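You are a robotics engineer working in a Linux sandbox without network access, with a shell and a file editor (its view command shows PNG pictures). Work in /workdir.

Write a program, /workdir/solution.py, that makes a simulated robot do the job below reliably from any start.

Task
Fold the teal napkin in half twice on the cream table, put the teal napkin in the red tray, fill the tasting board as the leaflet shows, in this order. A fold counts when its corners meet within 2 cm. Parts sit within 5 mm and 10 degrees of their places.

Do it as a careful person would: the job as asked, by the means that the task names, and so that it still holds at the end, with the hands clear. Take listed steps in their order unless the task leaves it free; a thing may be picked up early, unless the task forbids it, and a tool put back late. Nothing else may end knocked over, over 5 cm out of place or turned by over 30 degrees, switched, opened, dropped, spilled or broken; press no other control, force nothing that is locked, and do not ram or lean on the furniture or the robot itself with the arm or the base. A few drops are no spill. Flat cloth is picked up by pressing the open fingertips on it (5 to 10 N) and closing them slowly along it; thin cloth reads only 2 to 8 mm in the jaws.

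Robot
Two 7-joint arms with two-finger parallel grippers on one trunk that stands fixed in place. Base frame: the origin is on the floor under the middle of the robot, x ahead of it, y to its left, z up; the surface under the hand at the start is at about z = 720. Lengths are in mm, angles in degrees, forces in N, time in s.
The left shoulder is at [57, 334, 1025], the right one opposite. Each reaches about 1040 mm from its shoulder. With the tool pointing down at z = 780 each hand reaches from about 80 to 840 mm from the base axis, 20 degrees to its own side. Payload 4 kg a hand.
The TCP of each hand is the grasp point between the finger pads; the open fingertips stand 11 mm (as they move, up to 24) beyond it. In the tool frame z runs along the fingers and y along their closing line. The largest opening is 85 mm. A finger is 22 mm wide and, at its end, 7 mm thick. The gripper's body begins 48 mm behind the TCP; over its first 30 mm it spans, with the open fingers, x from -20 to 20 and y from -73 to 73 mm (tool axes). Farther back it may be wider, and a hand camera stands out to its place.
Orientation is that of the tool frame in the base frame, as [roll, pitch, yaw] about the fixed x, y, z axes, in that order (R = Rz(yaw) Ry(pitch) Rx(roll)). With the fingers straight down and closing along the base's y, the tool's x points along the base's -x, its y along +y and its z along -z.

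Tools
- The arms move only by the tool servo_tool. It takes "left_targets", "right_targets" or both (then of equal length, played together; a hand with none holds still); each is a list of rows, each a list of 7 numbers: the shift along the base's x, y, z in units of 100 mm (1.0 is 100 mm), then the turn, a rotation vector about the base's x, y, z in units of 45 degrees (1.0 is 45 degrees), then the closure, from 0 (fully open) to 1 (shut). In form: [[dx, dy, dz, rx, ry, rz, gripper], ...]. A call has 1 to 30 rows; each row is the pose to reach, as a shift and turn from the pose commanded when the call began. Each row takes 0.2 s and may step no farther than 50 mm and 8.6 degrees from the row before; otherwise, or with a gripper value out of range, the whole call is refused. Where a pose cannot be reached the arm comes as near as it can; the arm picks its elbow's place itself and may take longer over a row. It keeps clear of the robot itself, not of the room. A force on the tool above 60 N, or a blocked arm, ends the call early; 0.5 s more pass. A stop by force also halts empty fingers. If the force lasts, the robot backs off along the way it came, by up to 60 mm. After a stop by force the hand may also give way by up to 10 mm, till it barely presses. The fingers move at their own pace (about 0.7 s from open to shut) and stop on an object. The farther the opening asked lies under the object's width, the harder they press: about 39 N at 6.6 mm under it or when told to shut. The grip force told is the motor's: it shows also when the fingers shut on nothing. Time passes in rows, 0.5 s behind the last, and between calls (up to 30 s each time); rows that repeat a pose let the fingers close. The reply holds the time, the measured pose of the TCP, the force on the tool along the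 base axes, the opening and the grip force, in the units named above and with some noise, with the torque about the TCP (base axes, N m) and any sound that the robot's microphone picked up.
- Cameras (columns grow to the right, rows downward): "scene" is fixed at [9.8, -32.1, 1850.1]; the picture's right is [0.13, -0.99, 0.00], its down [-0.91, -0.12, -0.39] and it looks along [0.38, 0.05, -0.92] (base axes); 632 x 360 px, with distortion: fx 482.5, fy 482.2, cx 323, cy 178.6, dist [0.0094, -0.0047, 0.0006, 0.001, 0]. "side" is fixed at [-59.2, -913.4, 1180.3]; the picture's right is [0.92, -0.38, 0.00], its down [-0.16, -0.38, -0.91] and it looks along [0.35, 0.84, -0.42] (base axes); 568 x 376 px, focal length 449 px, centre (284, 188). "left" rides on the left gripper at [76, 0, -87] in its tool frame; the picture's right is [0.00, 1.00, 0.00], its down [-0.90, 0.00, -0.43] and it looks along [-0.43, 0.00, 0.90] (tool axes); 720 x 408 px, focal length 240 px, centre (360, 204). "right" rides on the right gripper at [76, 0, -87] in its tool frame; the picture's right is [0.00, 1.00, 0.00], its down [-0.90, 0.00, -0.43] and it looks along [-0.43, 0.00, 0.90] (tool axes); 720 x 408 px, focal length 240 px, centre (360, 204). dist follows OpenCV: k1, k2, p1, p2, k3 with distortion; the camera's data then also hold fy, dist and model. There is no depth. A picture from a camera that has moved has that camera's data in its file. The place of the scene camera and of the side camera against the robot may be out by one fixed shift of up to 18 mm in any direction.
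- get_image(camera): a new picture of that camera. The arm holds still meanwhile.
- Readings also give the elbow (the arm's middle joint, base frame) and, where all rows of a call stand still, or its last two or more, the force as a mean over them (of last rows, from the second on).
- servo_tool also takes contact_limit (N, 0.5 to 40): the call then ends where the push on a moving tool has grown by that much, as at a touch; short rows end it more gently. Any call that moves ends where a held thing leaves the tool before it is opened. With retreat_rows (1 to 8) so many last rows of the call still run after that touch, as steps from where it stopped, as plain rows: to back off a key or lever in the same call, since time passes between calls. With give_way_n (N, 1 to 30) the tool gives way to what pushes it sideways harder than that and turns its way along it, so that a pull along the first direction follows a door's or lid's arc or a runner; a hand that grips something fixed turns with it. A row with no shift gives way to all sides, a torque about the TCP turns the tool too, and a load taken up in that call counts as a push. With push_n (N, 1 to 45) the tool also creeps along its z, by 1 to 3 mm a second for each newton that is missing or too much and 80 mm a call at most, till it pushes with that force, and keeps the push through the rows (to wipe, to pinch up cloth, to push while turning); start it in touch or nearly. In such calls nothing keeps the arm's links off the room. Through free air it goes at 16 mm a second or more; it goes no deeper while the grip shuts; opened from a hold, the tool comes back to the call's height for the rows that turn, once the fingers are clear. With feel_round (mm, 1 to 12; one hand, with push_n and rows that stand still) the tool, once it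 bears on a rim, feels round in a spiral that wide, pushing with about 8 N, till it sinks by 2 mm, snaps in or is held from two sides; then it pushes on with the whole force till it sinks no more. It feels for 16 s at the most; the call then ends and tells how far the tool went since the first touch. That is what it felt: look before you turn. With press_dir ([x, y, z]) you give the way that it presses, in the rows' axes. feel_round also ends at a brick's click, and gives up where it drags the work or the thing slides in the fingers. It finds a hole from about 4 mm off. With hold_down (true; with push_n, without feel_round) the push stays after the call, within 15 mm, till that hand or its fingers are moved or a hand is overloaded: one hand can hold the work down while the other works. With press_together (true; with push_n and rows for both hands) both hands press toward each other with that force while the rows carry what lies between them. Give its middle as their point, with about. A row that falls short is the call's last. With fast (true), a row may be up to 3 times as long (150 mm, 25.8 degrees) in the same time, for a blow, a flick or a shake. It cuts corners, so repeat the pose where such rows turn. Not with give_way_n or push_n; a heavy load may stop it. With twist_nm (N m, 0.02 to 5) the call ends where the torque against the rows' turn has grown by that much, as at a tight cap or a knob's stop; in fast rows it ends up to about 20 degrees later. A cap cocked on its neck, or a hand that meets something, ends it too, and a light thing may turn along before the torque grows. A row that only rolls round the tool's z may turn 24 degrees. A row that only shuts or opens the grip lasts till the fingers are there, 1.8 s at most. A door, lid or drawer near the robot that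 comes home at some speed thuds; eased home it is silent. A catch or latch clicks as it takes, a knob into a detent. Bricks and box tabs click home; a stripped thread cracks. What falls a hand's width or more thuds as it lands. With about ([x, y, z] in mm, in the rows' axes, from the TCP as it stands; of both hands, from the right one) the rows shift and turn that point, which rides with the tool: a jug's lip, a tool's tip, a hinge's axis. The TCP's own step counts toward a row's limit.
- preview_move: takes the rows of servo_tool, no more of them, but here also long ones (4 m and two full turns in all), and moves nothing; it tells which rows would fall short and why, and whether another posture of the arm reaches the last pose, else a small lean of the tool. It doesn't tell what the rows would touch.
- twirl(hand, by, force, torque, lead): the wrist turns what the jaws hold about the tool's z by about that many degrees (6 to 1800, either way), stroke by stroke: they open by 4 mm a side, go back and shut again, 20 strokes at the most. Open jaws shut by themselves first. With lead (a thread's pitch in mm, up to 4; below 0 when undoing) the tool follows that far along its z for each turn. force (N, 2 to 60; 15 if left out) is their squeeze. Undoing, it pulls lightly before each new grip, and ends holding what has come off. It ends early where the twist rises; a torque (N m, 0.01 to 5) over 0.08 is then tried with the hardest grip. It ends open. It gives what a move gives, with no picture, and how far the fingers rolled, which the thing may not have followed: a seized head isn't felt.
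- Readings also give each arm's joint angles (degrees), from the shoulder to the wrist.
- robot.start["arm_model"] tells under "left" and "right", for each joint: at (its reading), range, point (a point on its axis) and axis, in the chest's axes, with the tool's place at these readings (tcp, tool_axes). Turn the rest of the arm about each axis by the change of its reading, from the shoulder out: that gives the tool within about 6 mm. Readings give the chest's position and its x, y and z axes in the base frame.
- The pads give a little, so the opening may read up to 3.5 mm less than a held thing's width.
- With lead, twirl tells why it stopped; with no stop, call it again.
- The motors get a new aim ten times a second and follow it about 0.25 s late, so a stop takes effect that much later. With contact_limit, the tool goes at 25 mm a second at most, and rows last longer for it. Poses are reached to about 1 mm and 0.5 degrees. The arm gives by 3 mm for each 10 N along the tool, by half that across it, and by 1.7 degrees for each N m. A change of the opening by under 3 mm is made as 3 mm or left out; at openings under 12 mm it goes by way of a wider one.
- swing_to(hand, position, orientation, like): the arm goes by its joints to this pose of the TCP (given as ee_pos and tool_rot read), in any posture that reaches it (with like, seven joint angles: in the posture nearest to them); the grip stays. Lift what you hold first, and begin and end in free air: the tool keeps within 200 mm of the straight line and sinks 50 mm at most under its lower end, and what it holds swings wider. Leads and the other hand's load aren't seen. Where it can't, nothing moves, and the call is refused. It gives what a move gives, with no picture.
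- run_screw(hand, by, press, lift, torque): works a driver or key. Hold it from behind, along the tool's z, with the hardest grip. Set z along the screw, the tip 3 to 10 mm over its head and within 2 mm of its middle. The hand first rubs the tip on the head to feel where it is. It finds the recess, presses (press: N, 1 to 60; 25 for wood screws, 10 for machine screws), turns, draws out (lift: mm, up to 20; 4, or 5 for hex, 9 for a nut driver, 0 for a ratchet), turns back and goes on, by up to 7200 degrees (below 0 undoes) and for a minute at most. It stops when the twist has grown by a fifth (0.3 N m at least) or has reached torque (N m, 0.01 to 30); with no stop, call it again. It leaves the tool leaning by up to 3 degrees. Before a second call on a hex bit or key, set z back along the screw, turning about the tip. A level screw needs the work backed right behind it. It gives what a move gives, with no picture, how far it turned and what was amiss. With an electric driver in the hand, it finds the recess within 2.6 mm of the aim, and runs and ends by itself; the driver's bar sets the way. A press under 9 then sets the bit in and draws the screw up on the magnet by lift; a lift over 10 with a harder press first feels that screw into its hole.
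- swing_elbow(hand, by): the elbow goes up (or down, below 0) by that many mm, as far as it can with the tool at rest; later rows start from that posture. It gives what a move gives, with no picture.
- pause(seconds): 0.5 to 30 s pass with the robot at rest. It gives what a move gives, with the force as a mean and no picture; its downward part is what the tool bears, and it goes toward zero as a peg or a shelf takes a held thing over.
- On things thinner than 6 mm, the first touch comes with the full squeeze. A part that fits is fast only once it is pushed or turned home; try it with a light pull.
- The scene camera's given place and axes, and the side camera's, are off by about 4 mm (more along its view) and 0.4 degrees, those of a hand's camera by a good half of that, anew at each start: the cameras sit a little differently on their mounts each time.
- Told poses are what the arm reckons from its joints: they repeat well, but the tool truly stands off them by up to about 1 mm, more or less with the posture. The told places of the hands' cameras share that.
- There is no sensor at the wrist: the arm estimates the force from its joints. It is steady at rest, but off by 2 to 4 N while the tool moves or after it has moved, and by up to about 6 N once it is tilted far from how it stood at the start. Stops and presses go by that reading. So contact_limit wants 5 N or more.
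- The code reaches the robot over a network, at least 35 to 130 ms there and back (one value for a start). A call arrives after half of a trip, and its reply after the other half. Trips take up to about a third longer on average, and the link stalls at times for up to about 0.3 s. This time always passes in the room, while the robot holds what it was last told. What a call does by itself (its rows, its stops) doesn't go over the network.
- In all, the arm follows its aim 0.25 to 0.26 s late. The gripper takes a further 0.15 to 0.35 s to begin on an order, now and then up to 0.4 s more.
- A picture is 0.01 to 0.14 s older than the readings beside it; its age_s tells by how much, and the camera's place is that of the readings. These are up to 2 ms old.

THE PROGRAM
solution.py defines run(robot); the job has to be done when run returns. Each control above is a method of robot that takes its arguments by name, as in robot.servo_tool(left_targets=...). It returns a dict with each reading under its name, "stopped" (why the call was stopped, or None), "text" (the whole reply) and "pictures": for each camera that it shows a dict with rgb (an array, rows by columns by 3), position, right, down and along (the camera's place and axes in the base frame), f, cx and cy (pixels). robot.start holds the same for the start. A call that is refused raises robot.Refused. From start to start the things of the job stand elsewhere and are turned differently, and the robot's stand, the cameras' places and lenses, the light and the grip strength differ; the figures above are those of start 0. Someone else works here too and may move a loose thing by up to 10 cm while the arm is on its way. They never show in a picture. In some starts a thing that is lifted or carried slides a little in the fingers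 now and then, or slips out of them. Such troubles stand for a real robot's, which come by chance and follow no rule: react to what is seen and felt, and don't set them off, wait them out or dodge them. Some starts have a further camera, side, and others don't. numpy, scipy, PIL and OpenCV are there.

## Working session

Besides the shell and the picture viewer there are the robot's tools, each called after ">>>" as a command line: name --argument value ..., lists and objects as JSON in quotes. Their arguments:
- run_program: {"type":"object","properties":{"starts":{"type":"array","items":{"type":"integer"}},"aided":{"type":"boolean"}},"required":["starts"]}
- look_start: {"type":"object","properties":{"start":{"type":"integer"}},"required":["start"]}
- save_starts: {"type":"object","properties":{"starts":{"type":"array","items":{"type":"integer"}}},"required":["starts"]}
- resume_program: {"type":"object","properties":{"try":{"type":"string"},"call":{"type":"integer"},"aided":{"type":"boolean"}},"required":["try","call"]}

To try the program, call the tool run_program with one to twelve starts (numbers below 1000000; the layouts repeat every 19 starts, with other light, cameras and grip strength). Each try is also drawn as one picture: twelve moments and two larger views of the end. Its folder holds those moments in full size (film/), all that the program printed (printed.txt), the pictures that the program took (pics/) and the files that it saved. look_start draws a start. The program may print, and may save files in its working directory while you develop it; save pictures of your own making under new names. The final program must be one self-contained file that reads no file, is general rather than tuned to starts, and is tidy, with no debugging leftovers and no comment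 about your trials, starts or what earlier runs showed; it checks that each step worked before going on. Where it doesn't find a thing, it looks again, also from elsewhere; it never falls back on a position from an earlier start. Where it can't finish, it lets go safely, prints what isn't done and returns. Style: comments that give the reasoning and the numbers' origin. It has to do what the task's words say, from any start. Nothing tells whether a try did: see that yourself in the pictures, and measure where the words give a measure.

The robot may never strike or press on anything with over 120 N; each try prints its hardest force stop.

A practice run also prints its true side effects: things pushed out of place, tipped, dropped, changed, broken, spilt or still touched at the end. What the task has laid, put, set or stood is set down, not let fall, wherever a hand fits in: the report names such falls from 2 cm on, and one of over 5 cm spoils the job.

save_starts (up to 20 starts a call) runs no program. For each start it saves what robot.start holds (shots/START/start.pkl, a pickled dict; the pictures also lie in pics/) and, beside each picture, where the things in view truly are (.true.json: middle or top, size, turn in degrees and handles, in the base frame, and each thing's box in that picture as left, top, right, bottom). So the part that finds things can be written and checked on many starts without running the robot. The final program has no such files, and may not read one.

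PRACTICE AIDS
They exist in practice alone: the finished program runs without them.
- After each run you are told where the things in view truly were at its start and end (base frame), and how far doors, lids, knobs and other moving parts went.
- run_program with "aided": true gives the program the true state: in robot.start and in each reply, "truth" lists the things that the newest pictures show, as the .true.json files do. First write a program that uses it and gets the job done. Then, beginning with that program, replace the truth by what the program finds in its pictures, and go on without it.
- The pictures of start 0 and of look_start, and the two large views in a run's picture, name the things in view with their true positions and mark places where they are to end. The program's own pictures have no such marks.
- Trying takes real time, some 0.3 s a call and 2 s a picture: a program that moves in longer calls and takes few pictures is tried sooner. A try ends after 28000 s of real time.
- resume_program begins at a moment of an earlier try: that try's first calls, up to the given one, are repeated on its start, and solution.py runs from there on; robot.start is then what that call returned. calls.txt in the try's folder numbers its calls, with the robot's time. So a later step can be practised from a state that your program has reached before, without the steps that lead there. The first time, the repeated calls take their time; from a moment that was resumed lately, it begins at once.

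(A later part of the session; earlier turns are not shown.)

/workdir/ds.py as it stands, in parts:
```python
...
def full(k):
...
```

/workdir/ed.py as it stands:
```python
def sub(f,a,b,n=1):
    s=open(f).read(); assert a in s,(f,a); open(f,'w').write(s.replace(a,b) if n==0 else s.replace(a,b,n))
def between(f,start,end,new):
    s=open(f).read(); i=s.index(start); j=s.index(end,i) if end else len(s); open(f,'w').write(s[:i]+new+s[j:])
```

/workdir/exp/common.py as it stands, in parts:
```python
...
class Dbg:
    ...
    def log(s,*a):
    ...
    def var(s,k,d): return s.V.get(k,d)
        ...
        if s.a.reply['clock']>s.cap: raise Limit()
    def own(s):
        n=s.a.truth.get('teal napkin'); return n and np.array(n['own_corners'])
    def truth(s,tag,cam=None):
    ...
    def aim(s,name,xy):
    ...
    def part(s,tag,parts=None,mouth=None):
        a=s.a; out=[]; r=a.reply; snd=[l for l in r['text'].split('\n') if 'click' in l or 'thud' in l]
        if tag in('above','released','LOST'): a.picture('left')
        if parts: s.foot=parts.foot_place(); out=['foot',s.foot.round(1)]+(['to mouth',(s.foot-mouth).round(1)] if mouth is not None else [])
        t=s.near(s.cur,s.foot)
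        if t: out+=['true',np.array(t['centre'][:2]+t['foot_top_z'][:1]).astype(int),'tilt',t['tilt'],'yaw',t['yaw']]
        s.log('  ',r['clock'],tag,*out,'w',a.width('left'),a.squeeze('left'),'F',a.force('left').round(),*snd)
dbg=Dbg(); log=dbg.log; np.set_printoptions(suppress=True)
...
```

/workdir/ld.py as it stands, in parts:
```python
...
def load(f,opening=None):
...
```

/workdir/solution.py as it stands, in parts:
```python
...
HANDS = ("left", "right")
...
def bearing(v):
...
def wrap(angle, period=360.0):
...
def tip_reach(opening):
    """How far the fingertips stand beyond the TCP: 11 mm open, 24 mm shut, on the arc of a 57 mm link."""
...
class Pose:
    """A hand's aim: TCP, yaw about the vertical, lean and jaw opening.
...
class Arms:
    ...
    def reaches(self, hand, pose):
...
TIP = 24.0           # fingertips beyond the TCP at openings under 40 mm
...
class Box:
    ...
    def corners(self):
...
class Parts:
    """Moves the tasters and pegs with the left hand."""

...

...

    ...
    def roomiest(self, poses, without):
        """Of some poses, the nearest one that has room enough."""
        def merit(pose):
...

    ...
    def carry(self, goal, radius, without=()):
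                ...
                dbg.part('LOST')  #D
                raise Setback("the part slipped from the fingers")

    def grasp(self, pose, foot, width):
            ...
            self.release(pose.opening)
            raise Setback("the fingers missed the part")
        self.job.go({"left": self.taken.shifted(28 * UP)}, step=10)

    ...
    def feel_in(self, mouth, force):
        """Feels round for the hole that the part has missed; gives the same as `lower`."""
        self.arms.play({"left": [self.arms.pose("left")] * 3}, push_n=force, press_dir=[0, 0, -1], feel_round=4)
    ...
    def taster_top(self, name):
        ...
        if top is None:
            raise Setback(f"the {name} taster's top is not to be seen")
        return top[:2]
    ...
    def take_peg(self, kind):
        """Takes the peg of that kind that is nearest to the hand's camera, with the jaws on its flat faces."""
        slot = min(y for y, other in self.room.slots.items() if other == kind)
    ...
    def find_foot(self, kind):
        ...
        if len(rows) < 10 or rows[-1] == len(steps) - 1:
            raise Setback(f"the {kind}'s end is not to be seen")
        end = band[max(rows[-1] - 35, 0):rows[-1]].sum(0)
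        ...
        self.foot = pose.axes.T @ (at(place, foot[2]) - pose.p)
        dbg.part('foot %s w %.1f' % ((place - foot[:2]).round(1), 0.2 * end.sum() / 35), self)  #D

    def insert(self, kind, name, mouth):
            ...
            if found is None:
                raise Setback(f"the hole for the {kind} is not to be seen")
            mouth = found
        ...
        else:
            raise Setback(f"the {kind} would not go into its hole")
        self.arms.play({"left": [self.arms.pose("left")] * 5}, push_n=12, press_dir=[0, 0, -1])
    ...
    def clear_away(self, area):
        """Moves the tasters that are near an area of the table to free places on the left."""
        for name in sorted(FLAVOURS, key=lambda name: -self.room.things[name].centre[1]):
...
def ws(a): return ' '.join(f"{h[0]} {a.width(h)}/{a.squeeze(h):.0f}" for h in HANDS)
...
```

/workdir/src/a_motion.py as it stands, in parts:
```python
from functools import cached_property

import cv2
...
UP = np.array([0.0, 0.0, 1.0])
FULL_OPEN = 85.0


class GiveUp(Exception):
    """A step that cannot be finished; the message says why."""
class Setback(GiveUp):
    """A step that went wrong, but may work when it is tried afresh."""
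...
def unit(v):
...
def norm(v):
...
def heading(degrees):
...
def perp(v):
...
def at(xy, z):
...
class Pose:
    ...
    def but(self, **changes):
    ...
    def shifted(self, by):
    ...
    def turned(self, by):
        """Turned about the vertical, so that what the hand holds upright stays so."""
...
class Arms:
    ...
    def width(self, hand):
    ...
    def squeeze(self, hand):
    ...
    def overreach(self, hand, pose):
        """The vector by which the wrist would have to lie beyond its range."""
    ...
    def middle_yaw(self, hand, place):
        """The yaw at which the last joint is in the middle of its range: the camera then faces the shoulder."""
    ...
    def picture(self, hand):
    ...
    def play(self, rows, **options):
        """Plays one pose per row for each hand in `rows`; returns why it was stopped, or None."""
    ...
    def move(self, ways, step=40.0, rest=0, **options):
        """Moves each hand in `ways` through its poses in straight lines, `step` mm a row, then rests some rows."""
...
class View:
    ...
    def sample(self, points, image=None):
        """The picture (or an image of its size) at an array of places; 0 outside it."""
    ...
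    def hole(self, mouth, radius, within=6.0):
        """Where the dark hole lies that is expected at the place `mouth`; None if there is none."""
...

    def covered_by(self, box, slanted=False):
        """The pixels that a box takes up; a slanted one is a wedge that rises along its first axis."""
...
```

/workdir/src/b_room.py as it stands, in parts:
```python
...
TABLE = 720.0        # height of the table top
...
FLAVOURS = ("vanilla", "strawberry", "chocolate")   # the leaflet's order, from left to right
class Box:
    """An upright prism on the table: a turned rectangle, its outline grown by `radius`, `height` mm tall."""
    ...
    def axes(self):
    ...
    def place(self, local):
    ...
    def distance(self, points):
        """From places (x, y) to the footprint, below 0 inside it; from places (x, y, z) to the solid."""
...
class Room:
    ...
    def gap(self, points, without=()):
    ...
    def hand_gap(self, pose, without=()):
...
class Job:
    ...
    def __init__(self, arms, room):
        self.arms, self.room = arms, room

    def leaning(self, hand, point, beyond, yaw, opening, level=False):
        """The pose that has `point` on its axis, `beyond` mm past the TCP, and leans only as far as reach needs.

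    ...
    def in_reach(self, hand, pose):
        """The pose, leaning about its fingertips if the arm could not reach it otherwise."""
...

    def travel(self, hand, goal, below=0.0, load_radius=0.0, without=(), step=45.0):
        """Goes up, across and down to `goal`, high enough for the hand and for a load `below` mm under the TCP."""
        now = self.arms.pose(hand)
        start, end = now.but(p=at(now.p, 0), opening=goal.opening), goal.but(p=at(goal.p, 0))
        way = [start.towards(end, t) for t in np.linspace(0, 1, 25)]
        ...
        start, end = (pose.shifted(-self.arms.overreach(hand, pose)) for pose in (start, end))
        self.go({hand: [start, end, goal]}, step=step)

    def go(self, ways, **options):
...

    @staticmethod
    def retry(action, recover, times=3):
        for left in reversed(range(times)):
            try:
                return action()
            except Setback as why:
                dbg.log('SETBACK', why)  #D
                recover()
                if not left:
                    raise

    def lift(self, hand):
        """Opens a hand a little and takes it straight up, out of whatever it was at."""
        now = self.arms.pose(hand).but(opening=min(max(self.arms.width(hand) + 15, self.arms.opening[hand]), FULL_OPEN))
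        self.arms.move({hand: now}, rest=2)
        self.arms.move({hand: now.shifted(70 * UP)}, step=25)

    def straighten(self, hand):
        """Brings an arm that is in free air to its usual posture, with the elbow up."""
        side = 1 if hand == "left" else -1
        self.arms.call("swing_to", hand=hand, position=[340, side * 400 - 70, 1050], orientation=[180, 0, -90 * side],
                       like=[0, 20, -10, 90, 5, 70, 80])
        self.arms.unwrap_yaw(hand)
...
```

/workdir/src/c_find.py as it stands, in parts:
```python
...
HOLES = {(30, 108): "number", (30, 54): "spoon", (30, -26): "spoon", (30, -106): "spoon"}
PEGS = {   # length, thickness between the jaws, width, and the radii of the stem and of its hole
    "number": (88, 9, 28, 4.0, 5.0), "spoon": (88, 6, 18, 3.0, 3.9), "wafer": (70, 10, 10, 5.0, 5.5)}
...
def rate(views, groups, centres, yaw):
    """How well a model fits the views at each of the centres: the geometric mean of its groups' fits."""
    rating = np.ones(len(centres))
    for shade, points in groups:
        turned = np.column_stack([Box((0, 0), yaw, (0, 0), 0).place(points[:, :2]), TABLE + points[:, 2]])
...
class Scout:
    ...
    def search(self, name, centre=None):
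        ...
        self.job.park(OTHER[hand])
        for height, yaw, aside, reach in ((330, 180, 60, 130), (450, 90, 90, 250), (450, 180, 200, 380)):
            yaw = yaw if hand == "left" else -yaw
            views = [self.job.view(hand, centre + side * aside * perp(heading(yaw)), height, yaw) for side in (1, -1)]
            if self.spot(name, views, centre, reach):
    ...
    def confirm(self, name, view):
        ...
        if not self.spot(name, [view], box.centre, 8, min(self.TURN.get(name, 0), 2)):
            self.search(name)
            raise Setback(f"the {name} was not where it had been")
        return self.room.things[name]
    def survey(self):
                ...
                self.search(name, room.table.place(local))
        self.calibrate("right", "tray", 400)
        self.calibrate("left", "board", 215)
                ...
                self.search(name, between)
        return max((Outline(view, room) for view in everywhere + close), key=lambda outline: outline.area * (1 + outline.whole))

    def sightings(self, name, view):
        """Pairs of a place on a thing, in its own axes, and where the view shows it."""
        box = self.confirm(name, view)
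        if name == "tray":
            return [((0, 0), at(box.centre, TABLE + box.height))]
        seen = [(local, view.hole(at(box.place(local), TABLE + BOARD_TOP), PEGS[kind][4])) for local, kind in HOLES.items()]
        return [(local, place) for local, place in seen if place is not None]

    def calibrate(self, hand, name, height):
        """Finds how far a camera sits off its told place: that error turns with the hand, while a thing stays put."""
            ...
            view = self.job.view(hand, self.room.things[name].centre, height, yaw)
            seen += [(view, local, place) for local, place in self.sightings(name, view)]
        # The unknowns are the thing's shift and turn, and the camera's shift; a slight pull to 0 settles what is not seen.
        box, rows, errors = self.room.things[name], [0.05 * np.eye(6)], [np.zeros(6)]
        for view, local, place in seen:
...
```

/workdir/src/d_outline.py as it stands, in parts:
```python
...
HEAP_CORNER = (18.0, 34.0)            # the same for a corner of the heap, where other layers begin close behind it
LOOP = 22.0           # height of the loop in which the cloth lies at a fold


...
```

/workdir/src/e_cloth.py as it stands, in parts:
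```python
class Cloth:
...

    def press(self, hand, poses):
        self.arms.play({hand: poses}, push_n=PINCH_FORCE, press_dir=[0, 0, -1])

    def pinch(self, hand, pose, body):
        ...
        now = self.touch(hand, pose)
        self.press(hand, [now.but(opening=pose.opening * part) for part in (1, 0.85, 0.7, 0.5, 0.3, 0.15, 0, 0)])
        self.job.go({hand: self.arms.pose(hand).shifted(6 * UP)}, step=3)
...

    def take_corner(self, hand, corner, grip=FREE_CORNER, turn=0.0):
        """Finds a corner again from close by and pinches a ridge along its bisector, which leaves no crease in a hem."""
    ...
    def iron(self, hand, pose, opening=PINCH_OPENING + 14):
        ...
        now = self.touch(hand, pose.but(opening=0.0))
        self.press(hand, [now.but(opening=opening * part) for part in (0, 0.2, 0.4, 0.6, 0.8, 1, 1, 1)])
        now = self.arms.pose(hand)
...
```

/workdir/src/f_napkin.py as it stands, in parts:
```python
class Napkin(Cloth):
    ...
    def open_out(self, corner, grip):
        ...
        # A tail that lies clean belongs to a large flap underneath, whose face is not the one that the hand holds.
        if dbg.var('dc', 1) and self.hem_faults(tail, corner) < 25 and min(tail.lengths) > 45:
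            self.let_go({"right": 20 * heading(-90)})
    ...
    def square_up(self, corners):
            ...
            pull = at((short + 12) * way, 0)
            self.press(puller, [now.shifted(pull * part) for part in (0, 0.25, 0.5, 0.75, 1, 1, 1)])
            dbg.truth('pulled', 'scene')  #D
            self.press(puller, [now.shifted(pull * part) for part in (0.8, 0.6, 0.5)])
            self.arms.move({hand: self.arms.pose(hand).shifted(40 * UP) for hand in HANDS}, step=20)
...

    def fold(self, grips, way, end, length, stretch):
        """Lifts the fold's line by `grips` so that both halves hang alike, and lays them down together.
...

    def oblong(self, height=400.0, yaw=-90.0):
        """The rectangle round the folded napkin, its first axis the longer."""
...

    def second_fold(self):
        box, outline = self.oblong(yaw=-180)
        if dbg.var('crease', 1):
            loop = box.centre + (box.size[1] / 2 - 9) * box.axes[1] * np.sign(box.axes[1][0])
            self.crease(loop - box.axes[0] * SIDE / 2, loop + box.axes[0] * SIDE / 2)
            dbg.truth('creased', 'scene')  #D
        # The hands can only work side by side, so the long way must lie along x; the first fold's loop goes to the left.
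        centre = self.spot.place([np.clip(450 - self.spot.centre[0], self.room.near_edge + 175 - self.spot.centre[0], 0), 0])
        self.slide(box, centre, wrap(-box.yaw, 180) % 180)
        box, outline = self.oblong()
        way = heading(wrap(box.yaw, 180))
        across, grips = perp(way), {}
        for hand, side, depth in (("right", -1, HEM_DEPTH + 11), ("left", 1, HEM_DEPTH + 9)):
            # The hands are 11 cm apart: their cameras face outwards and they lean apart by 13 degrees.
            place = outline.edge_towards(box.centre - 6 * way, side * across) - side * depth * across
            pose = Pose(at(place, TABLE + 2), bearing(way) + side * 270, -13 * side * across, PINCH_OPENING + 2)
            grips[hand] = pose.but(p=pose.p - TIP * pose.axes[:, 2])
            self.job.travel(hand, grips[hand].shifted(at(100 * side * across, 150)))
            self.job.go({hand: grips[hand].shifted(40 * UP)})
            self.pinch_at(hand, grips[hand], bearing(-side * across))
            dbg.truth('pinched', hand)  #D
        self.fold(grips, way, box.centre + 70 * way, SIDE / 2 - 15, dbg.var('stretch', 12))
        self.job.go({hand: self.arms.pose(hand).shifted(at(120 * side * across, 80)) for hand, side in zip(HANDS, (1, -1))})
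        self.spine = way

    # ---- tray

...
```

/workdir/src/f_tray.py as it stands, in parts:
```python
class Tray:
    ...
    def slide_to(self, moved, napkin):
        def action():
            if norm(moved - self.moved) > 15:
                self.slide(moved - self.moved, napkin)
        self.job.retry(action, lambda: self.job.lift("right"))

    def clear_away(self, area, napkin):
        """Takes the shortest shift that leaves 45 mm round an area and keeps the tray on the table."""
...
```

View /workdir/view/m.png

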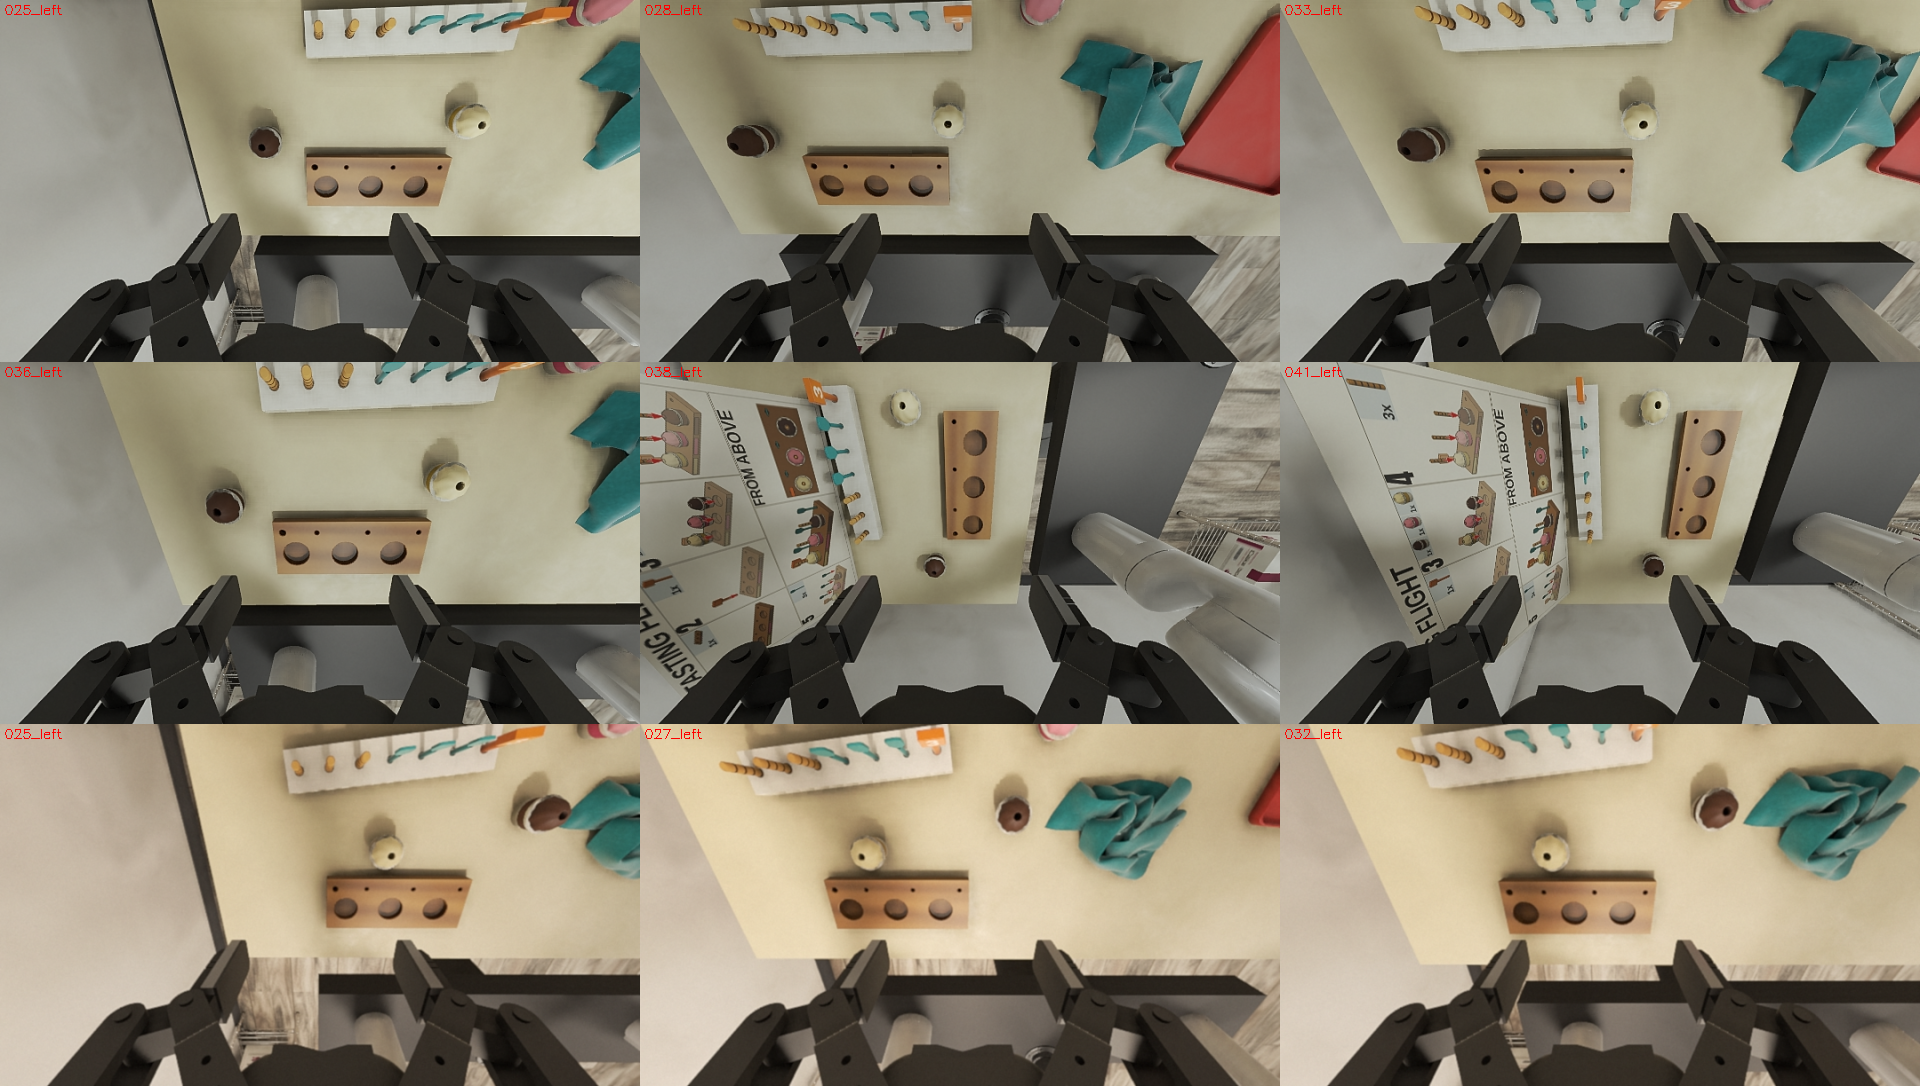

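```bash
cd /workdir && cp -r src src_043 && python3 - <<'E'
from ed import *
# ---------------- room / job
f='src/b_room.py'
sub(f,"""        self.arms, self.room = arms, room

    def leaning""","""        self.arms, self.room = arms, room
        self.loads = {}   # for a hand that carries a part: how far that hangs below the TCP, and its radius

    def leaning""")
between(f,"    def travel(","        start, end = now.but(",'''    def travel(self, hand, goal, without=()):
        """Goes up, across and down to `goal`, high enough for the hand and for its load."""
        now, (below, load_radius) = self.arms.pose(hand), self.loads.get(hand, (0.0, 0.0))
        if hand in self.loads:
            goal = goal.but(opening=now.opening)
''')
sub(f,"self.go({hand: [start, end, goal]}, step=step)","self.go({hand: [start, end, goal]}, step=32 if hand in self.loads else 45)")
between(f,"    @staticmethod\n    def retry","    def straighten",'''    @staticmethod
    def retry(action, recover, times=3):
        for attempt in range(times):
            try:
                if attempt:
                    recover()
                return action()
            except Setback as why:
                dbg.log('SETBACK', why)  #D
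                reason = str(why)
        raise GiveUp(reason)

    def lift(self, hand):
        """Takes a hand straight up, out of whatever it was at; unless it has a load, it opens a little first."""
        now = self.arms.pose(hand)
        if hand not in self.loads:
            now.opening = min(max(self.arms.width(hand) + 15, now.opening), FULL_OPEN)
            self.arms.move({hand: now}, rest=2)
        if now.p[2] < TABLE + 180:
            self.arms.move({hand: now.shifted(70 * UP)}, step=20)

''')
# ---------------- find
f='src/c_find.py'
sub(f,'''    rating = np.ones(len(centres))
    for shade''','''    if len(centres) > 20000:   # OpenCV samples fewer than 2^15 rows at a time
        return np.concatenate([rate(views, groups, part, yaw) for part in np.array_split(centres, 2)])
    rating = np.ones(len(centres))
    for shade''')
between(f,"PEGS = {","SLOTS =",'''Peg = namedtuple("Peg", "length thickness width stem bore squeeze_to depth")
PEGS = {   # stem and bore are radii; a wafer is brittle, so it gets a light grip
    "number": Peg(88, 9, 28, 4.0, 5.0, 2.0, 14.0), "spoon": Peg(88, 3, 18, 3.0, 3.9, 0.0, 14.0),
    "wafer": Peg(70, 10, 10, 4.0, 5.5, 6.5, 23.0)}
''')
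sub(f,"            views = [self.job.view(hand, centre + side * aside * perp(heading(yaw)), height, yaw) for side in (1, -1)]",
"            # The picture is wide but not tall, so the two views lie one behind the other.\n            views = [self.job.view(hand, centre + side * aside * heading(yaw), height, yaw) for side in (1, -1)]")
sub(f,"((330, 180, 60, 130), (450, 90, 90, 250), (450, 180, 200, 380))","((340, 180, 50, 130), (450, 90, 120, 250), (450, 180, 140, 380))")
sub(f,'''            self.search(name)
            raise Setback(f"the {name} was not''','''            raise Setback(f"the {name} was not''')
between(f,'        self.calibrate("right", "tray", 400)',"        return max((Outline",'''        self.job.retry(lambda: self.calibrate("right", "tray", 400), lambda: self.search("tray"))
        self.job.retry(lambda: self.calibrate("left", "board", 215), lambda: self.search("board"))
        behind = room.things["board"].place((140, -20))
        close = [self.job.view("left", behind + [0, y], 400, 180) for y in (120, -120)]
        for name in FLAVOURS:
            if not self.spot(name, close, behind, (230, 380)):
                self.search(name, behind)
''')
sub(f,"PEGS[kind][4]","PEGS[kind].bore")
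sub('src/a_motion.py',"from functools import cached_property\n","from collections import namedtuple\nfrom functools import cached_property\n")
sub('src/a_motion.py',"    def covered_by(",'''    def peg_end(self, foot, radius):
        """Where a held peg ends that is expected to end at the place `foot`, before bare table; None if nowhere."""
        # Cast on the level of its end, the peg is a band that runs away from the camera.
        towards, steps = unit((self.position - foot)[:2]), np.arange(-18, 18, 0.2)
        patch = foot[:2] + steps[:, None, None] * towards + steps[None, :, None] * perp(towards)
        tint = self.sample(np.dstack([patch, np.full(patch.shape[:2], foot[2])]), self.tint)
        hue = tint[..., ::2] - tint[..., 1:2]
        band = (np.linalg.norm(hue - np.median(hue, axis=(0, 1)), axis=-1) > 0.15) & (np.abs(steps) < radius + 5)
        # Half a radius of the band is left where the rim of its end is 0.8 radii from the axis.
        last = np.argmax(0.2 * band.sum(1) < 0.75 * radius)
        if last < 10:
            return None
        end = band[max(last - 35, 0):last].sum(0)
        dbg.band = 0.2 * end.sum() / 35  #D
        return at(foot[:2] + (steps[last] - 0.8 * radius) * towards + (end @ steps) / end.sum() * perp(towards), foot[2])

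    def covered_by(''')
# ---------------- tray
f='src/f_tray.py'
between(f,"        self.job.retry(action, lambda","    def clear_away",'''
        def recover():
            self.job.lift("right")
            self.scout.search("tray")

        self.job.retry(action, recover)

''')
sub(f,"        def action():\n            if norm(moved - self.moved) > 15:\n                self.slide(moved - self.moved, napkin)\n",
"        def action():\n            if norm(moved - self.moved) > 15:\n                self.slide(moved - self.moved, napkin)\n")
E
cat > src/g_parts.py <<'E'


# ----------------------------------------------------------- tasting board

class Parts:
    """Moves the tasters and pegs with the left hand."""

    TASTER_GRIP = 43.0   # TCP above a taster's foot: the pads then hold its rim and stay clear of the board
    WELL_DEPTH = 14.0

    def __init__(self, job, scout):
        self.job, self.arms, self.room, self.scout = job, job.arms, job.room, scout
        self.taken = None   # the pose in which the held part was taken
        self.foot = None    # its lower end, in the tool's axes
        self.seated = {}    # what is in the board, with its place in the board's axes

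    # ---- handling

    def foot_place(self):
        pose = self.arms.pose("left")
        return pose.p + pose.axes @ self.foot

    def with_foot_at(self, point, turn):
        pose = self.taken.turned(turn)
        return pose.but(p=point - pose.axes @ self.foot)

    def roomiest(self, poses, without):
        """Of some poses, the nearest one that has room enough."""
        def merit(pose):
            turn = abs(pose.yaw - self.arms.yaw["left"])
            return min(self.room.hand_gap(pose, without), 12) - 0.02 * turn - 0.1 * norm(pose.lean) - norm(self.arms.overreach("left", pose))
        return max(poses, key=merit)

    def yaws(self, place):
        return self.arms.middle_yaw("left", place) + np.arange(-140, 141, 10)

    def holds(self):
        """Empty jaws either reach their opening without force, or are shut."""
        if self.arms.squeeze("left") < 1.2 or self.arms.width("left") < 1.5:
            self.job.loads.pop("left", None)
        return "left" in self.job.loads

    def carry(self, goal, without=()):
        self.job.travel("left", goal, without)
        if not self.holds():
            raise Setback("the part slipped from the fingers")

    def grasp(self, pose, foot, width, opening, radius):
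        """Goes down round a part, shuts the jaws to `opening`, and lifts the part clear of its hole."""
        self.job.go({"left": pose.shifted(32 * UP)}, step=30)
        self.job.go({"left": pose}, step=5, contact_limit=10)
        self.job.go({"left": pose.but(opening=opening)}, rest=3)
        self.taken = self.arms.pose("left")
        self.foot = self.taken.axes.T @ (foot - self.taken.p) * [1, 0, 1]   # the jaws have centred it
        dbg.part('gripped', self)  #D
        if self.arms.width("left") < width + 3:
            self.job.loads["left"] = (norm(self.foot), radius)
        if not self.holds():
            raise Setback("the fingers missed the part")
        self.job.go({"left": self.taken.shifted(28 * UP)}, step=10)

    def release(self, opening):
        """Lets go, rises, and gives the picture from there."""
        now = self.arms.pose("left").but(opening=opening)
        self.job.loads.pop("left", None)
        self.arms.move({"left": now}, rest=3)
        self.arms.move({"left": [now.shifted(15 * UP), now.shifted(55 * UP)]}, step=16)
        dbg.part('released')  #D
        return self.arms.picture("left")

    def lower(self, mouth, turn, depth, force=7):
        """Lowers the part at a place until it bears or is that deep; gives how far below the place its foot has come."""
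        above = self.with_foot_at(mouth + 6 * UP, turn)
        self.job.go({"left": above}, step=16)
        self.job.go({"left": above})   # a second go takes out what the first fell short by
        dbg.part('above', self, mouth)  #D
        self.arms.move({"left": above.shifted(-(depth + 6) * UP)}, step=2.5, contact_limit=force)
        dbg.part('lowered', self, mouth)  #D
        if not self.holds():
            raise Setback("the part slipped from the fingers")
        return mouth[2] - self.foot_place()[2]

    def feel_in(self, mouth):
        """Feels round for the hole that the part has missed; gives the same as `lower`."""
        self.arms.play({"left": [self.arms.pose("left")] * 3}, push_n=8, press_dir=[0, 0, -1], feel_round=4)
        dbg.part('felt', self, mouth); dbg.log(self.arms.reply['text'][:200])  #D
        return mouth[2] - self.foot_place()[2]

    def bare_places(self, without=()):
        """Places on the table round the board, and how far each is from the nearest thing or edge."""
        places = self.room.things["board"].place(lattice(np.arange(-90, 270, 10), np.arange(-200, 210, 10), [0])[:, :2])
        return places, np.minimum(self.room.gap(places, without), -self.room.table.distance(places))

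    # ---- board

    def board_place(self, local, height=BOARD_TOP):
        return at(self.room.things["board"].place(local), TABLE + height)

    def find_board(self):
        """Finds the board anew; what is in it has moved with it."""
        self.scout.search("board")
        board = self.room.things["board"]
        view = self.job.view("left", board.centre, 250 + self.job.loads.get("left", (0,))[0] / 2, 180)
        seen = [(local, place[:2]) for local, place in self.scout.holes(view) if local not in self.seated.values()]
        if seen:
            board.centre = board.centre + np.median([place - board.place(local) for local, place in seen], axis=0)
        for name, local in self.seated.items():
            self.room.things[name].centre = board.place(local)
        dbg.found('board', board, len(seen))  #D

    # ---- tasters

    def taster_top(self, name):
        """Finds the hole in the top of the taster that the hand hovers over."""
        view = self.arms.picture("left")
        box = self.scout.confirm(name, view)
        top = view.hole(at(box.centre, TABLE + TASTER_TOP), PEGS["wafer"].bore, 8)
        if top is None:
            raise Setback(f"the {name} taster's top is not to be seen")
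        return top[:2]

    def take_taster(self, name):
        def grip(xy, yaw):
            return self.job.leaning("left", at(xy, TABLE + self.TASTER_GRIP), 0, yaw, 70.0, level=True)

        if self.holds():
            return
        centre = self.room.things[name].centre
        pose = self.roomiest([grip(centre, yaw) for yaw in self.yaws(centre)], [name])
        self.job.travel("left", pose.shifted(85 * UP))
        centre = self.room.things[name].centre = self.taster_top(name)
        dbg.aim(name + ' taster', centre)  #D
        self.grasp(grip(centre, pose.yaw), at(centre, TABLE), 49.5, 45.0, 28)

    def over(self, name, foot, height):
        """Carries the held taster to above a place, turned so that the jaws have room to open; gives that turn."""
        poses = [self.with_foot_at(foot, yaw - self.taken.yaw).but(opening=62.0) for yaw in self.yaws(foot)]
        turn = self.roomiest(poses, [name]).yaw - self.taken.yaw
        self.carry(self.with_foot_at(foot + height * UP, turn), [name])
        return turn

    def stand(self, name, area=None):
        """Stands the held taster on the nearest free place, well away from an area if one is given."""
        places, free = self.bare_places([name])
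        merit = np.minimum(free, 62) - 0.01 * np.linalg.norm(places - self.foot_place()[:2], axis=1)
        foot = at(places[np.argmax(merit + (np.minimum(area.distance(places) - 130, 0) if area else 0))], TABLE)
        self.lower(foot, self.over(name, foot, 25), 12)
        self.room.things[name].centre = foot[:2]
        self.release(64.0)

    def clear_away(self, area):
        """Moves the tasters that are near an area of the table to free places on the left."""
        def set_aside(name):
            self.take_taster(name)
            self.stand(name, area)

        for name in sorted(FLAVOURS, key=lambda name: -self.room.things[name].centre[1]):
            if area.distance(self.room.things[name].centre) < 78:
                self.job.park("right")
                self.job.retry(lambda: set_aside(name), lambda: self.recover(name))

    def seat_taster(self, name):
        self.take_taster(name)
        mouth = self.board_place(WELLS[name])
        turn = self.over(name, mouth - 10 * UP, 60)
        # The taster hides its well, but the board's edges show whether that is still in its place.
        board = self.room.things["board"]
        rating = rate([self.arms.picture("left")], model("board"), board.centre[None], board.yaw)[0]
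        dbg.log('  board there %.2f' % rating)  #D
        if rating < 0.2:
            raise Setback("the board was not where it had been")
        depth = self.lower(mouth, turn, self.WELL_DEPTH + 10)
        if depth < 6:
            depth = self.feel_in(mouth)
        if depth < 6:
            self.job.lift("left")
            self.stand(name)
            raise Setback(f"the {name} taster would not go into its well")
        box = self.room.things[name]
        box.centre = mouth[:2]
        top = self.release(62.0).hole(mouth + (TASTER_TOP - self.WELL_DEPTH) * UP, PEGS["wafer"].bore)
        dbg.log('  top', None if top is None else (top - mouth).round(1))  #D
        if top is None:
            raise Setback(f"the {name} taster does not sit in its well")
        box.height, self.seated[name] = box.height + BOARD_TOP - self.WELL_DEPTH, WELLS[name]

    # ---- pegs

    def take_peg(self, kind):
        """Takes the peg of that kind that is nearest to the hand's camera, with the jaws on its flat faces."""
        if self.holds():
            return
        peg, slot = PEGS[kind], min((y for y, other in self.room.slots.items() if other == kind), default=None)
        if slot is None:
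            raise GiveUp(f"no {kind} is left in the rack")

        def grip():
            rack = self.room.things["rack"]
            foot = at(rack.place((0, slot)), TABLE + RACK_FLOOR)
            return self.job.leaning("left", foot + (peg.length - 4) * UP, 0, rack.yaw + 90, 28.0, level=True), foot

        self.job.travel("left", self.job.in_reach("left", grip()[0].shifted(110 * UP)))
        self.scout.confirm("rack", self.arms.picture("left"))
        dbg.aim(kind, grip()[1])  #D
        self.grasp(*grip(), peg.thickness, peg.squeeze_to, 15)
        del self.room.slots[slot]

    def find_foot(self, kind, mouth, turn):
        """Holds the peg over bare table near a place, and measures where its end is, at the height taken for it."""
        places, free = self.bare_places()
        background = places[np.argmax(np.minimum(free, 45) - 0.02 * np.linalg.norm(places - mouth[:2] - [100, 0], axis=1))]
        pose = self.with_foot_at(at(background, max(mouth[2] + 35, TABLE + 80)), turn)
        foot = pose.p + pose.axes @ self.foot
        sight = foot - pose.p - pose.axes @ HAND_CAMERA
        self.carry(pose.shifted(at(sight[:2] * (foot[2] - TABLE) / sight[2], 0)), ["rack"])
        foot = self.arms.picture("left").peg_end(self.foot_place(), PEGS[kind].stem)
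        if foot is None:
            raise Setback(f"the {kind}'s end is not to be seen")
        dbg.part('foot %s w %.1f' % ((foot - self.foot_place())[:2].round(1), dbg.band), self)  #D
        pose = self.arms.pose("left")
        self.foot = pose.axes.T @ (foot - pose.p)

    def insert(self, kind, name, local, height):
        """Takes a peg and sets it into the hole at that place of the board and that height."""
        peg, board, mouth = PEGS[kind], self.room.things["board"], self.board_place(local, height)
        self.take_peg(kind)
        turn = board.yaw + 90 - self.taken.yaw
        for attempt in range(3):
            self.find_foot(kind, mouth, turn)
            self.carry(self.with_foot_at(mouth + 35 * UP, turn))
            found = self.arms.picture("left").hole(mouth, peg.bore)
            dbg.log('  hole', None if found is None else (found - mouth).round(1), round(dbg.contrast, 2))  #D
            if found is None:
                raise Setback(f"the hole for the {kind} is not to be seen")
            # A wafer would break if it were driven home, so it is let go just short of the bottom.
            depth = self.lower(found, turn, peg.depth - 3, 5) if kind == "wafer" else self.lower(found, turn, peg.depth + 10)
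            if depth < 6 and attempt:
                depth = self.feel_in(found)
            if depth >= 6:
                break
            # It has touched beside the hole, which tells its true length below the fingers.
            self.foot = self.foot + self.arms.pose("left").axes.T @ (min(depth, 0) * UP)
        else:
            raise Setback(f"the {kind} would not go into its hole")
        view, foot = self.release(24.0), height - peg.depth
        rating = rate([view], [(kind, peg_points(kind, (0, 0), foot))], found[None, :2], board.yaw)[0]
        dbg.log('  stands %.2f' % rating)  #D
        if rating < 0.1:
            raise Setback(f"the {kind} does not stand in its hole")
        self.room.things[name] = Box(found, board.yaw, (peg.thickness, peg.width), foot + peg.length)
        self.seated[name] = local

    # ---- all

    def recover(self, source):
        """Gets the hand clear, and finds the part's source again if it was lost."""
        holding = self.holds()
        dbg.part('LOST' if not holding else 'recover')  #D
        self.job.lift("left")
        if not holding:
            self.scout.search(source)

    def put_back(self):
        """Sets a part that could not be placed down where it was taken."""
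        if self.holds():
            self.job.lift("left")
            self.carry(self.taken.shifted(45 * UP))
            self.arms.move({"left": self.taken}, step=3, contact_limit=6)
            self.release(self.arms.width("left") + 15)
        self.job.lift("left")

    def fill(self):
        """Goes through the leaflet's steps in their order; gives what was left undone."""
        def into_board(local, kind):
            name = f"{kind} in hole {list(HOLES).index(local) + 1}"
            return name, "rack", partial(self.insert, kind, name, local, BOARD_TOP)

        def wafer(flavour):
            if flavour not in self.seated:
                raise GiveUp("its taster is not in the board")
            self.insert("wafer", "wafer in " + flavour, WELLS[flavour], BOARD_TOP - self.WELL_DEPTH + TASTER_TOP)

        def recover(source):
            self.recover(source)
            self.find_board()

        pegs, undone = [into_board(local, kind) for local, kind in HOLES.items()], []
        steps = pegs[:1] + [(name + " taster", name, partial(self.seat_taster, name)) for name in FLAVOURS]
        steps += [("wafer in " + name, "rack", partial(wafer, name)) for name in FLAVOURS] + pegs[1:]
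        self.job.park("right")
        for name, source, action in steps:
            dbg.log('STEP', name, self.arms.reply['clock'])  #D
            try:
                self.job.retry(action, partial(recover, source), 4)
            except GiveUp as why:
                undone.append(f"{name}: {why}")
                dbg.log('GIVEUP', undone[-1])  #D
                self.put_back()
        return undone
E
python3 - <<'E'
from ed import *
sub('src/a_motion.py',"from functools import cached_property\n","from functools import cached_property, partial\n")
sub('src/a_motion.py',"FULL_OPEN = 85.0\n","FULL_OPEN = 85.0\nHAND_CAMERA = np.array([76.0, 0.0, -87.0])   # in the tool's axes\n")
between('src/c_find.py',"    def sightings(","    def calibrate(",'''    def holes(self, view):
        """For each of the board's small holes that a view shows: its place on the board, and where it is seen."""
        board = self.room.things["board"]
        seen = [(local, view.hole(at(board.place(local), TABLE + BOARD_TOP), PEGS[kind].bore)) for local, kind in HOLES.items()]
        return [(local, place) for local, place in seen if place is not None]

''')
sub('src/c_find.py',"            seen += [(view, local, place) for local, place in self.sightings(name, view)]\n",
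"""            box = self.confirm(name, view)
            marks = self.holes(view) if name == "board" else [((0, 0), at(box.centre, TABLE + box.height))]
            seen += [(view, local, place) for local, place in marks]
""")
sub('src/c_find.py',"box, rows, errors = self.room.things[name], [0.05","rows, errors = [0.05")
E
```

```text
(no output)
```

```bash
cd /workdir && python3 - <<'E'
from ed import *
sub('src/g_parts.py','/ sight[2], 0)), ["rack"])','/ sight[2], 0)))')
f='src/e_cloth.py'
sub(f,'''    def press(self, hand, poses):
        self.arms.play({hand: poses}, push_n=PINCH_FORCE, press_dir=[0, 0, -1])
''','''    def press(self, rows):
        self.arms.play(rows, push_n=PINCH_FORCE, press_dir=[0, 0, -1])
''')
sub(f,"self.press(hand, [now.but(opening=pose.opening * part) for part in (1, 0.85, 0.7, 0.5, 0.3, 0.15, 0, 0)])","self.press({hand: [now.but(opening=pose.opening * part) for part in (1, 0.85, 0.7, 0.5, 0.3, 0.15, 0, 0)]})")
sub(f,"self.press(hand, [now.but(opening=opening * part) for part in (0, 0.2, 0.4, 0.6, 0.8, 1, 1, 1)])","self.press({hand: [now.but(opening=opening * part) for part in (0, 0.2, 0.4, 0.6, 0.8, 1, 1, 1)]})")
sub(f,"    def take_corner(",'''    def pinch_layers(self, grips, layers):
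        """Pinches flat layers with one hand or with both at once, which raises one straight ridge between them."""
        arms, todo = self.arms, dict(grips)
        for attempt in range(3):
            self.job.go({hand: [pose.shifted(9 * UP), pose.shifted(3 * UP)] for hand, pose in todo.items()}, step=30)
            self.press({hand: [arms.pose(hand).but(opening=pose.opening * min(part, 1)) for part in np.linspace(4 / 3, 0, 13)]
                        for hand, pose in todo.items()})
            dbg.log('  pinched', dbg.ws())  #D
            # Jaws that have stopped on a wad stay weak; it unrolls when they ease off and shut again.
            for ease in (6, 10, 14):
                loose = [hand for hand in todo if arms.width(hand) > 2 * LAYER * layers + 1.2 or arms.squeeze(hand) < 15]
                if loose:
                    self.press({hand: [arms.pose(hand).but(opening=o) for o in (arms.width(hand) + ease, 0)] for hand in loose})
                    dbg.log('    again', dbg.ws())  #D
            todo = {hand: pose.but(opening=min(pose.opening + 7, FULL_OPEN)) for hand, pose in todo.items()
                    if arms.width(hand) < 2 * LAYER * min(layers, 2) - 0.55}
            if not todo:
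                return
            self.press({hand: [arms.pose(hand).but(opening=o) for o in np.linspace(12, pose.opening - 9, 5)] for hand, pose in todo.items()})
            self.job.go({hand: arms.pose(hand).shifted(14 * UP) for hand in todo})
        raise Setback("the fingers do not get all layers of the napkin")

    def take_corner(''')
sub('src/d_outline.py',"LOOP = 22.0           # height of the loop in which the cloth lies at a fold\n","LAYER = 0.7           # what each thickness of cloth adds to the reading of the shut jaws\n")
f='src/f_napkin.py'
sub(f,"self.press(puller, [now.shifted(pull * part) for part in (0, 0.25, 0.5, 0.75, 1, 1, 1)])","self.press({puller: [now.shifted(pull * part) for part in (0, 0.25, 0.5, 0.75, 1, 1, 1)]})")
sub(f,"self.press(puller, [now.shifted(pull * part) for part in (0.8, 0.6, 0.5)])","self.press({puller: [now.shifted(pull * part) for part in (0.8, 0.6, 0.5)]})")
between(f,"    def fold(self, grips","    def oblong(",'''    def fold(self, grips, layers, stretch, end):
        """Lifts the fold's line so that both halves hang alike, and draws them over the table's near edge up to x = end.

        Stretched between the hands, the halves cannot hang askew; drawn over the edge, neither lags behind the other.
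        """
        arms, edge = self.arms, self.room.near_edge
        self.pinch_layers(grips, layers)
        dbg.truth('pinched', 'right')  #D
        taken, left, right = {hand: arms.pose(hand) for hand in HANDS}, self.tips("left"), self.tips("right")
        middle, half, turn = (left + right) / 2, (norm(left - right) + stretch) / 2, 90 - bearing(left - right)
        length = (SIDE - grips["left"].opening) / 2 + 4

        def station(x, height, pitch=30, part=1.0):
            """Both hands' poses. Their fingers point back, as far as reach allows, the way that the cloth will trail."""
            for pitch in sorted(range(0, 46, 3), key=lambda other: abs(other - pitch)):
                poses = {}
                for hand, side in zip(HANDS, (1, -1)):
                    pose = taken[hand].turned(turn * part)
                    pose.lean = pose.lean * [1 - part, 1] - pitch * heading(0)
                    tips = at([x, middle[1]] + side * half * heading(90 - turn * (1 - part)), middle[2] + height)
                    poses[hand] = pose.but(p=tips - TIP * pose.axes[:, 2])
                if all(arms.reaches(hand, pose) for hand, pose in poses.items()):
                    break
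            return poses

        def through(stations, **options):
            self.carry({hand: [poses[hand] for poses in stations] for hand in HANDS}, **options)

        # The hems sink below the top of the robot's stand before they go back into the gap in front of it.
        dip = max(edge - 50, STAND[0] + 18)
        through([station(middle[0], 20, 0, 0), station(middle[0], length + 45, 0, 0), station(edge + 70, length + 45),
                 station(edge + 10, length + 45)], step=20, rest=2)
        dbg.truth('hang', 'right')  #D
        through([station(edge + 10, length - 6), station(dip, length - 6), station(dip, 20)], step=20, rest=2)
        dbg.truth('dipped', 'right')  #D
        through([station(edge + 30, 20), station(edge + 110, 18), station(edge + 190, 14), station(end, 14)], step=14)
        dbg.truth('dragged', 'right')  #D
        now = {hand: arms.pose(hand).but(opening=20.0) for hand in HANDS}
        arms.move(now, rest=2)
        arms.move({hand: [pose.shifted([15, 0, 40]), pose.shifted([18, 0, 80]), pose.shifted([18, 90 * side, 140])]
                   for (hand, pose), side in zip(now.items(), (1, -1))}, step=16)
        self.centre = np.array([end - SIDE / 4, middle[1]])

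    def first_fold(self, corners):
        right, left = (corners[0].p + corners[1].p) / 2, (corners[2].p + corners[3].p) / 2
        across, grips = unit(left - right), {}
        for hand, hem, side in (("right", right, -1), ("left", left, 1)):
            grips[hand] = self.pinch_pose(hand, hem - side * HEM_DEPTH * across, bearing(across), 50.0)
            self.job.travel(hand, grips[hand].shifted(50 * UP))
        self.fold(grips, 1, 8, self.spot.centre[0] + SIDE / 4)

''')
between(f,"    def second_fold(self):","    # ---- tray",'''    def second_fold(self):
        box, outline = self.oblong(yaw=-180)
        loop = box.centre + (box.size[1] / 2 - 9) * box.axes[1] * np.sign(box.axes[1][0])
        self.crease(loop - box.axes[0] * SIDE / 2, loop + box.axes[0] * SIDE / 2)
        dbg.truth('creased', 'scene')  #D
        # The hands can only work side by side, so the long way must lie along x; the first fold's loop goes to the left.
        self.slide(box, self.spot.centre, wrap(-box.yaw, 180) % 180)
        box, outline = self.oblong()
        box.yaw = wrap(box.yaw, 180)
        near, far = (getattr(outline.corner_near(p, 35), "p", p) for p in box.corners()[:2])
        way, grips = unit(far - near), {}
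        across = perp(way)
        for hand, side in (("right", -1), ("left", 1)):
            # The hands are 11 cm apart: their cameras face outwards and they lean apart by 13 degrees.
            # It takes 66 mm between the fingers for the lower layer to rise into the ridge too.
            place = outline.edge_towards((near + far) / 2 + SIDE / 4 * across, side * across) - side * 22 * across
            pose = Pose(at(place, TABLE + 2.5), bearing(way) + side * 270, -13 * side * across, 66.0)
            grips[hand] = pose.but(p=pose.p - tip_reach(pose.opening) * pose.axes[:, 2])
            self.job.travel(hand, grips[hand].shifted(at(100 * side * across, 150)))
            self.job.go({hand: grips[hand].shifted(40 * UP)})
        self.fold(grips, 2, 6.5, max(self.room.near_edge + 191, 480))
        self.spine = heading(0)

''')
sub(f,"if dbg.var('dc', 1) and self.hem_faults","if self.hem_faults")
sub('exp/common.py',"    def own(s):","    def ws(s): return ' '.join(f\"{h[0]} {s.a.width(h)}/{s.a.squeeze(h):.0f}\" for h in HANDS)\n    def own(s):")
sub('exp/common.py',"        if tag in('above','released','LOST'): a.picture('left')\n","        if a.aided and tag in('LOST',): a.picture('scene')\n")
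sub('exp/common.py',"        t=s.near(s.cur,s.foot)\n","        t=s.near(s.cur,s.foot) if hasattr(s,'foot') else None\n")
E
cat m1.py | head -70; grep -c "'dc'" runs/032_start0/solution.py; for s in 0 10 13 20 27; do W=100 ./lg.sh 032 $s 'flat |FLAT' | tr '\n' ';'; echo; done
```

```text
import sys,os; sys.path.insert(0,'/workdir'); os.makedirs('/tmp/mk_start0',exist_ok=True); os.chdir('/tmp/mk_start0')
import numpy as np, solution as S, mock, ds
O=dict(ni=S.Napkin.__init__,ji=S.Job.__init__,sl=S.Napkin.slide,ff=S.Parts.find_foot,lo=S.Parts.lower,gr=S.Parts.grasp,it=S.Napkin.iron)
for K in map(int,sys.argv[1:]):
    k=K%19; S.start_no=lambda:K; T=ds.full(k)
    print('start',K); open('log.txt','w'); S.dbg.a=None; m=mock.Mock(k); st={}; m.start['truth']=T
    def ini(s,job,c): O['ni'](s,job,c); st['n']=s
    def ji(s,a,r): O['ji'](s,a,r); st['room']=m.room=r
    S.Napkin.__init__=ini; S.Job.__init__=ji
    def match(views,name,centre,reach,yaw=0,turn=0,slots=None,allowed=None):
        if name in st['room'].things: return st['room'].things[name],1
        t=ds.named(T,S.dbg.NAMES.get(name,name+' taster')); size,h,r=S.SHAPES[name]
        if not t: return S.Box(st['room'].table.place((194,400)),0,size,h,r),1
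        return S.Box(ds.pos(t[0]),S.wrap(t[0]['yaw'],90),size,h,r),1
    S.match=match; S.View.hole=lambda s,mouth,r,w=6:mouth; S.dbg.contrast=0; S.Parts.find_foot=lambda s,k:None
    def grasp(s,pose,foot,w): m.part=w; O['gr'](s,pose,foot,w)
    def lower(s,mouth,turn,depth): return O['lo'](s,mouth,turn,min(depth,12)-4)
    S.Parts.grasp=grasp; S.Parts.lower=lower
    heap=ds.pos(ds.named(T,'teal napkin')[0])[:2]+np.array([[0,110],[60,20],[50,-70],[-60,-80],[-70,30]])
    def render(fs):
        n=st.get('n')
        if n is None or n.spot is None: return heap
        sp=n.spot
        if 'fan_out' in fs: st['p']=n.tips('right')[:2]+np.array([[0,0],[70,210],[80,320],[0,400],[-85,315],[-70,190]])
        elif 'tent' in fs and 'look_left' in fs:
            h=n.tips('right')[:2]; st['p']=h+np.array([[0,0],[-234,200],[-40,430],[0,390]])@sp.axes; st['flat']=1
        elif 'take_corner' in fs: pass
        elif 'square_up' in fs or 'first_fold' in fs: st['p']=sp.corners()
        elif 'spread' in fs: st['p']=sp.corners()+[[6,6],[0,0],[-6,-6],[0,0]] if st.get('flat') else st.get('p',heap)
        elif 'second_fold' in fs:
            st['p']=S.Box(n.centre,sp.yaw,(146,315),0).corners() if not st.get('slid') else S.Box(n.centre,0,(315,146),0).corners()
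        elif n.spine is not None: st['p']=S.Box(n.centre,S.bearing(n.spine),(150,150),0).corners()
        return st.get('p',heap)
    def slide(s,*a): O['sl'](s,*a); st['slid']=1
    S.Napkin.slide=slide; m.render=render
    S.run(m)
    print('  ',[l.strip()[:90] for l in open('log.txt') if l.startswith(('spot','SETB','GIVE','END','FLAT','SURV','FOLD'))])
1
 flat False -1;FLAT 193.7 57:44;
 flat False -1;FLAT 234.3 59:00;
 flat False -1;FLAT 215.6 57:58;
 flat False -1; flat True 1;
 flat False -1;FLAT 199 58:09;
```

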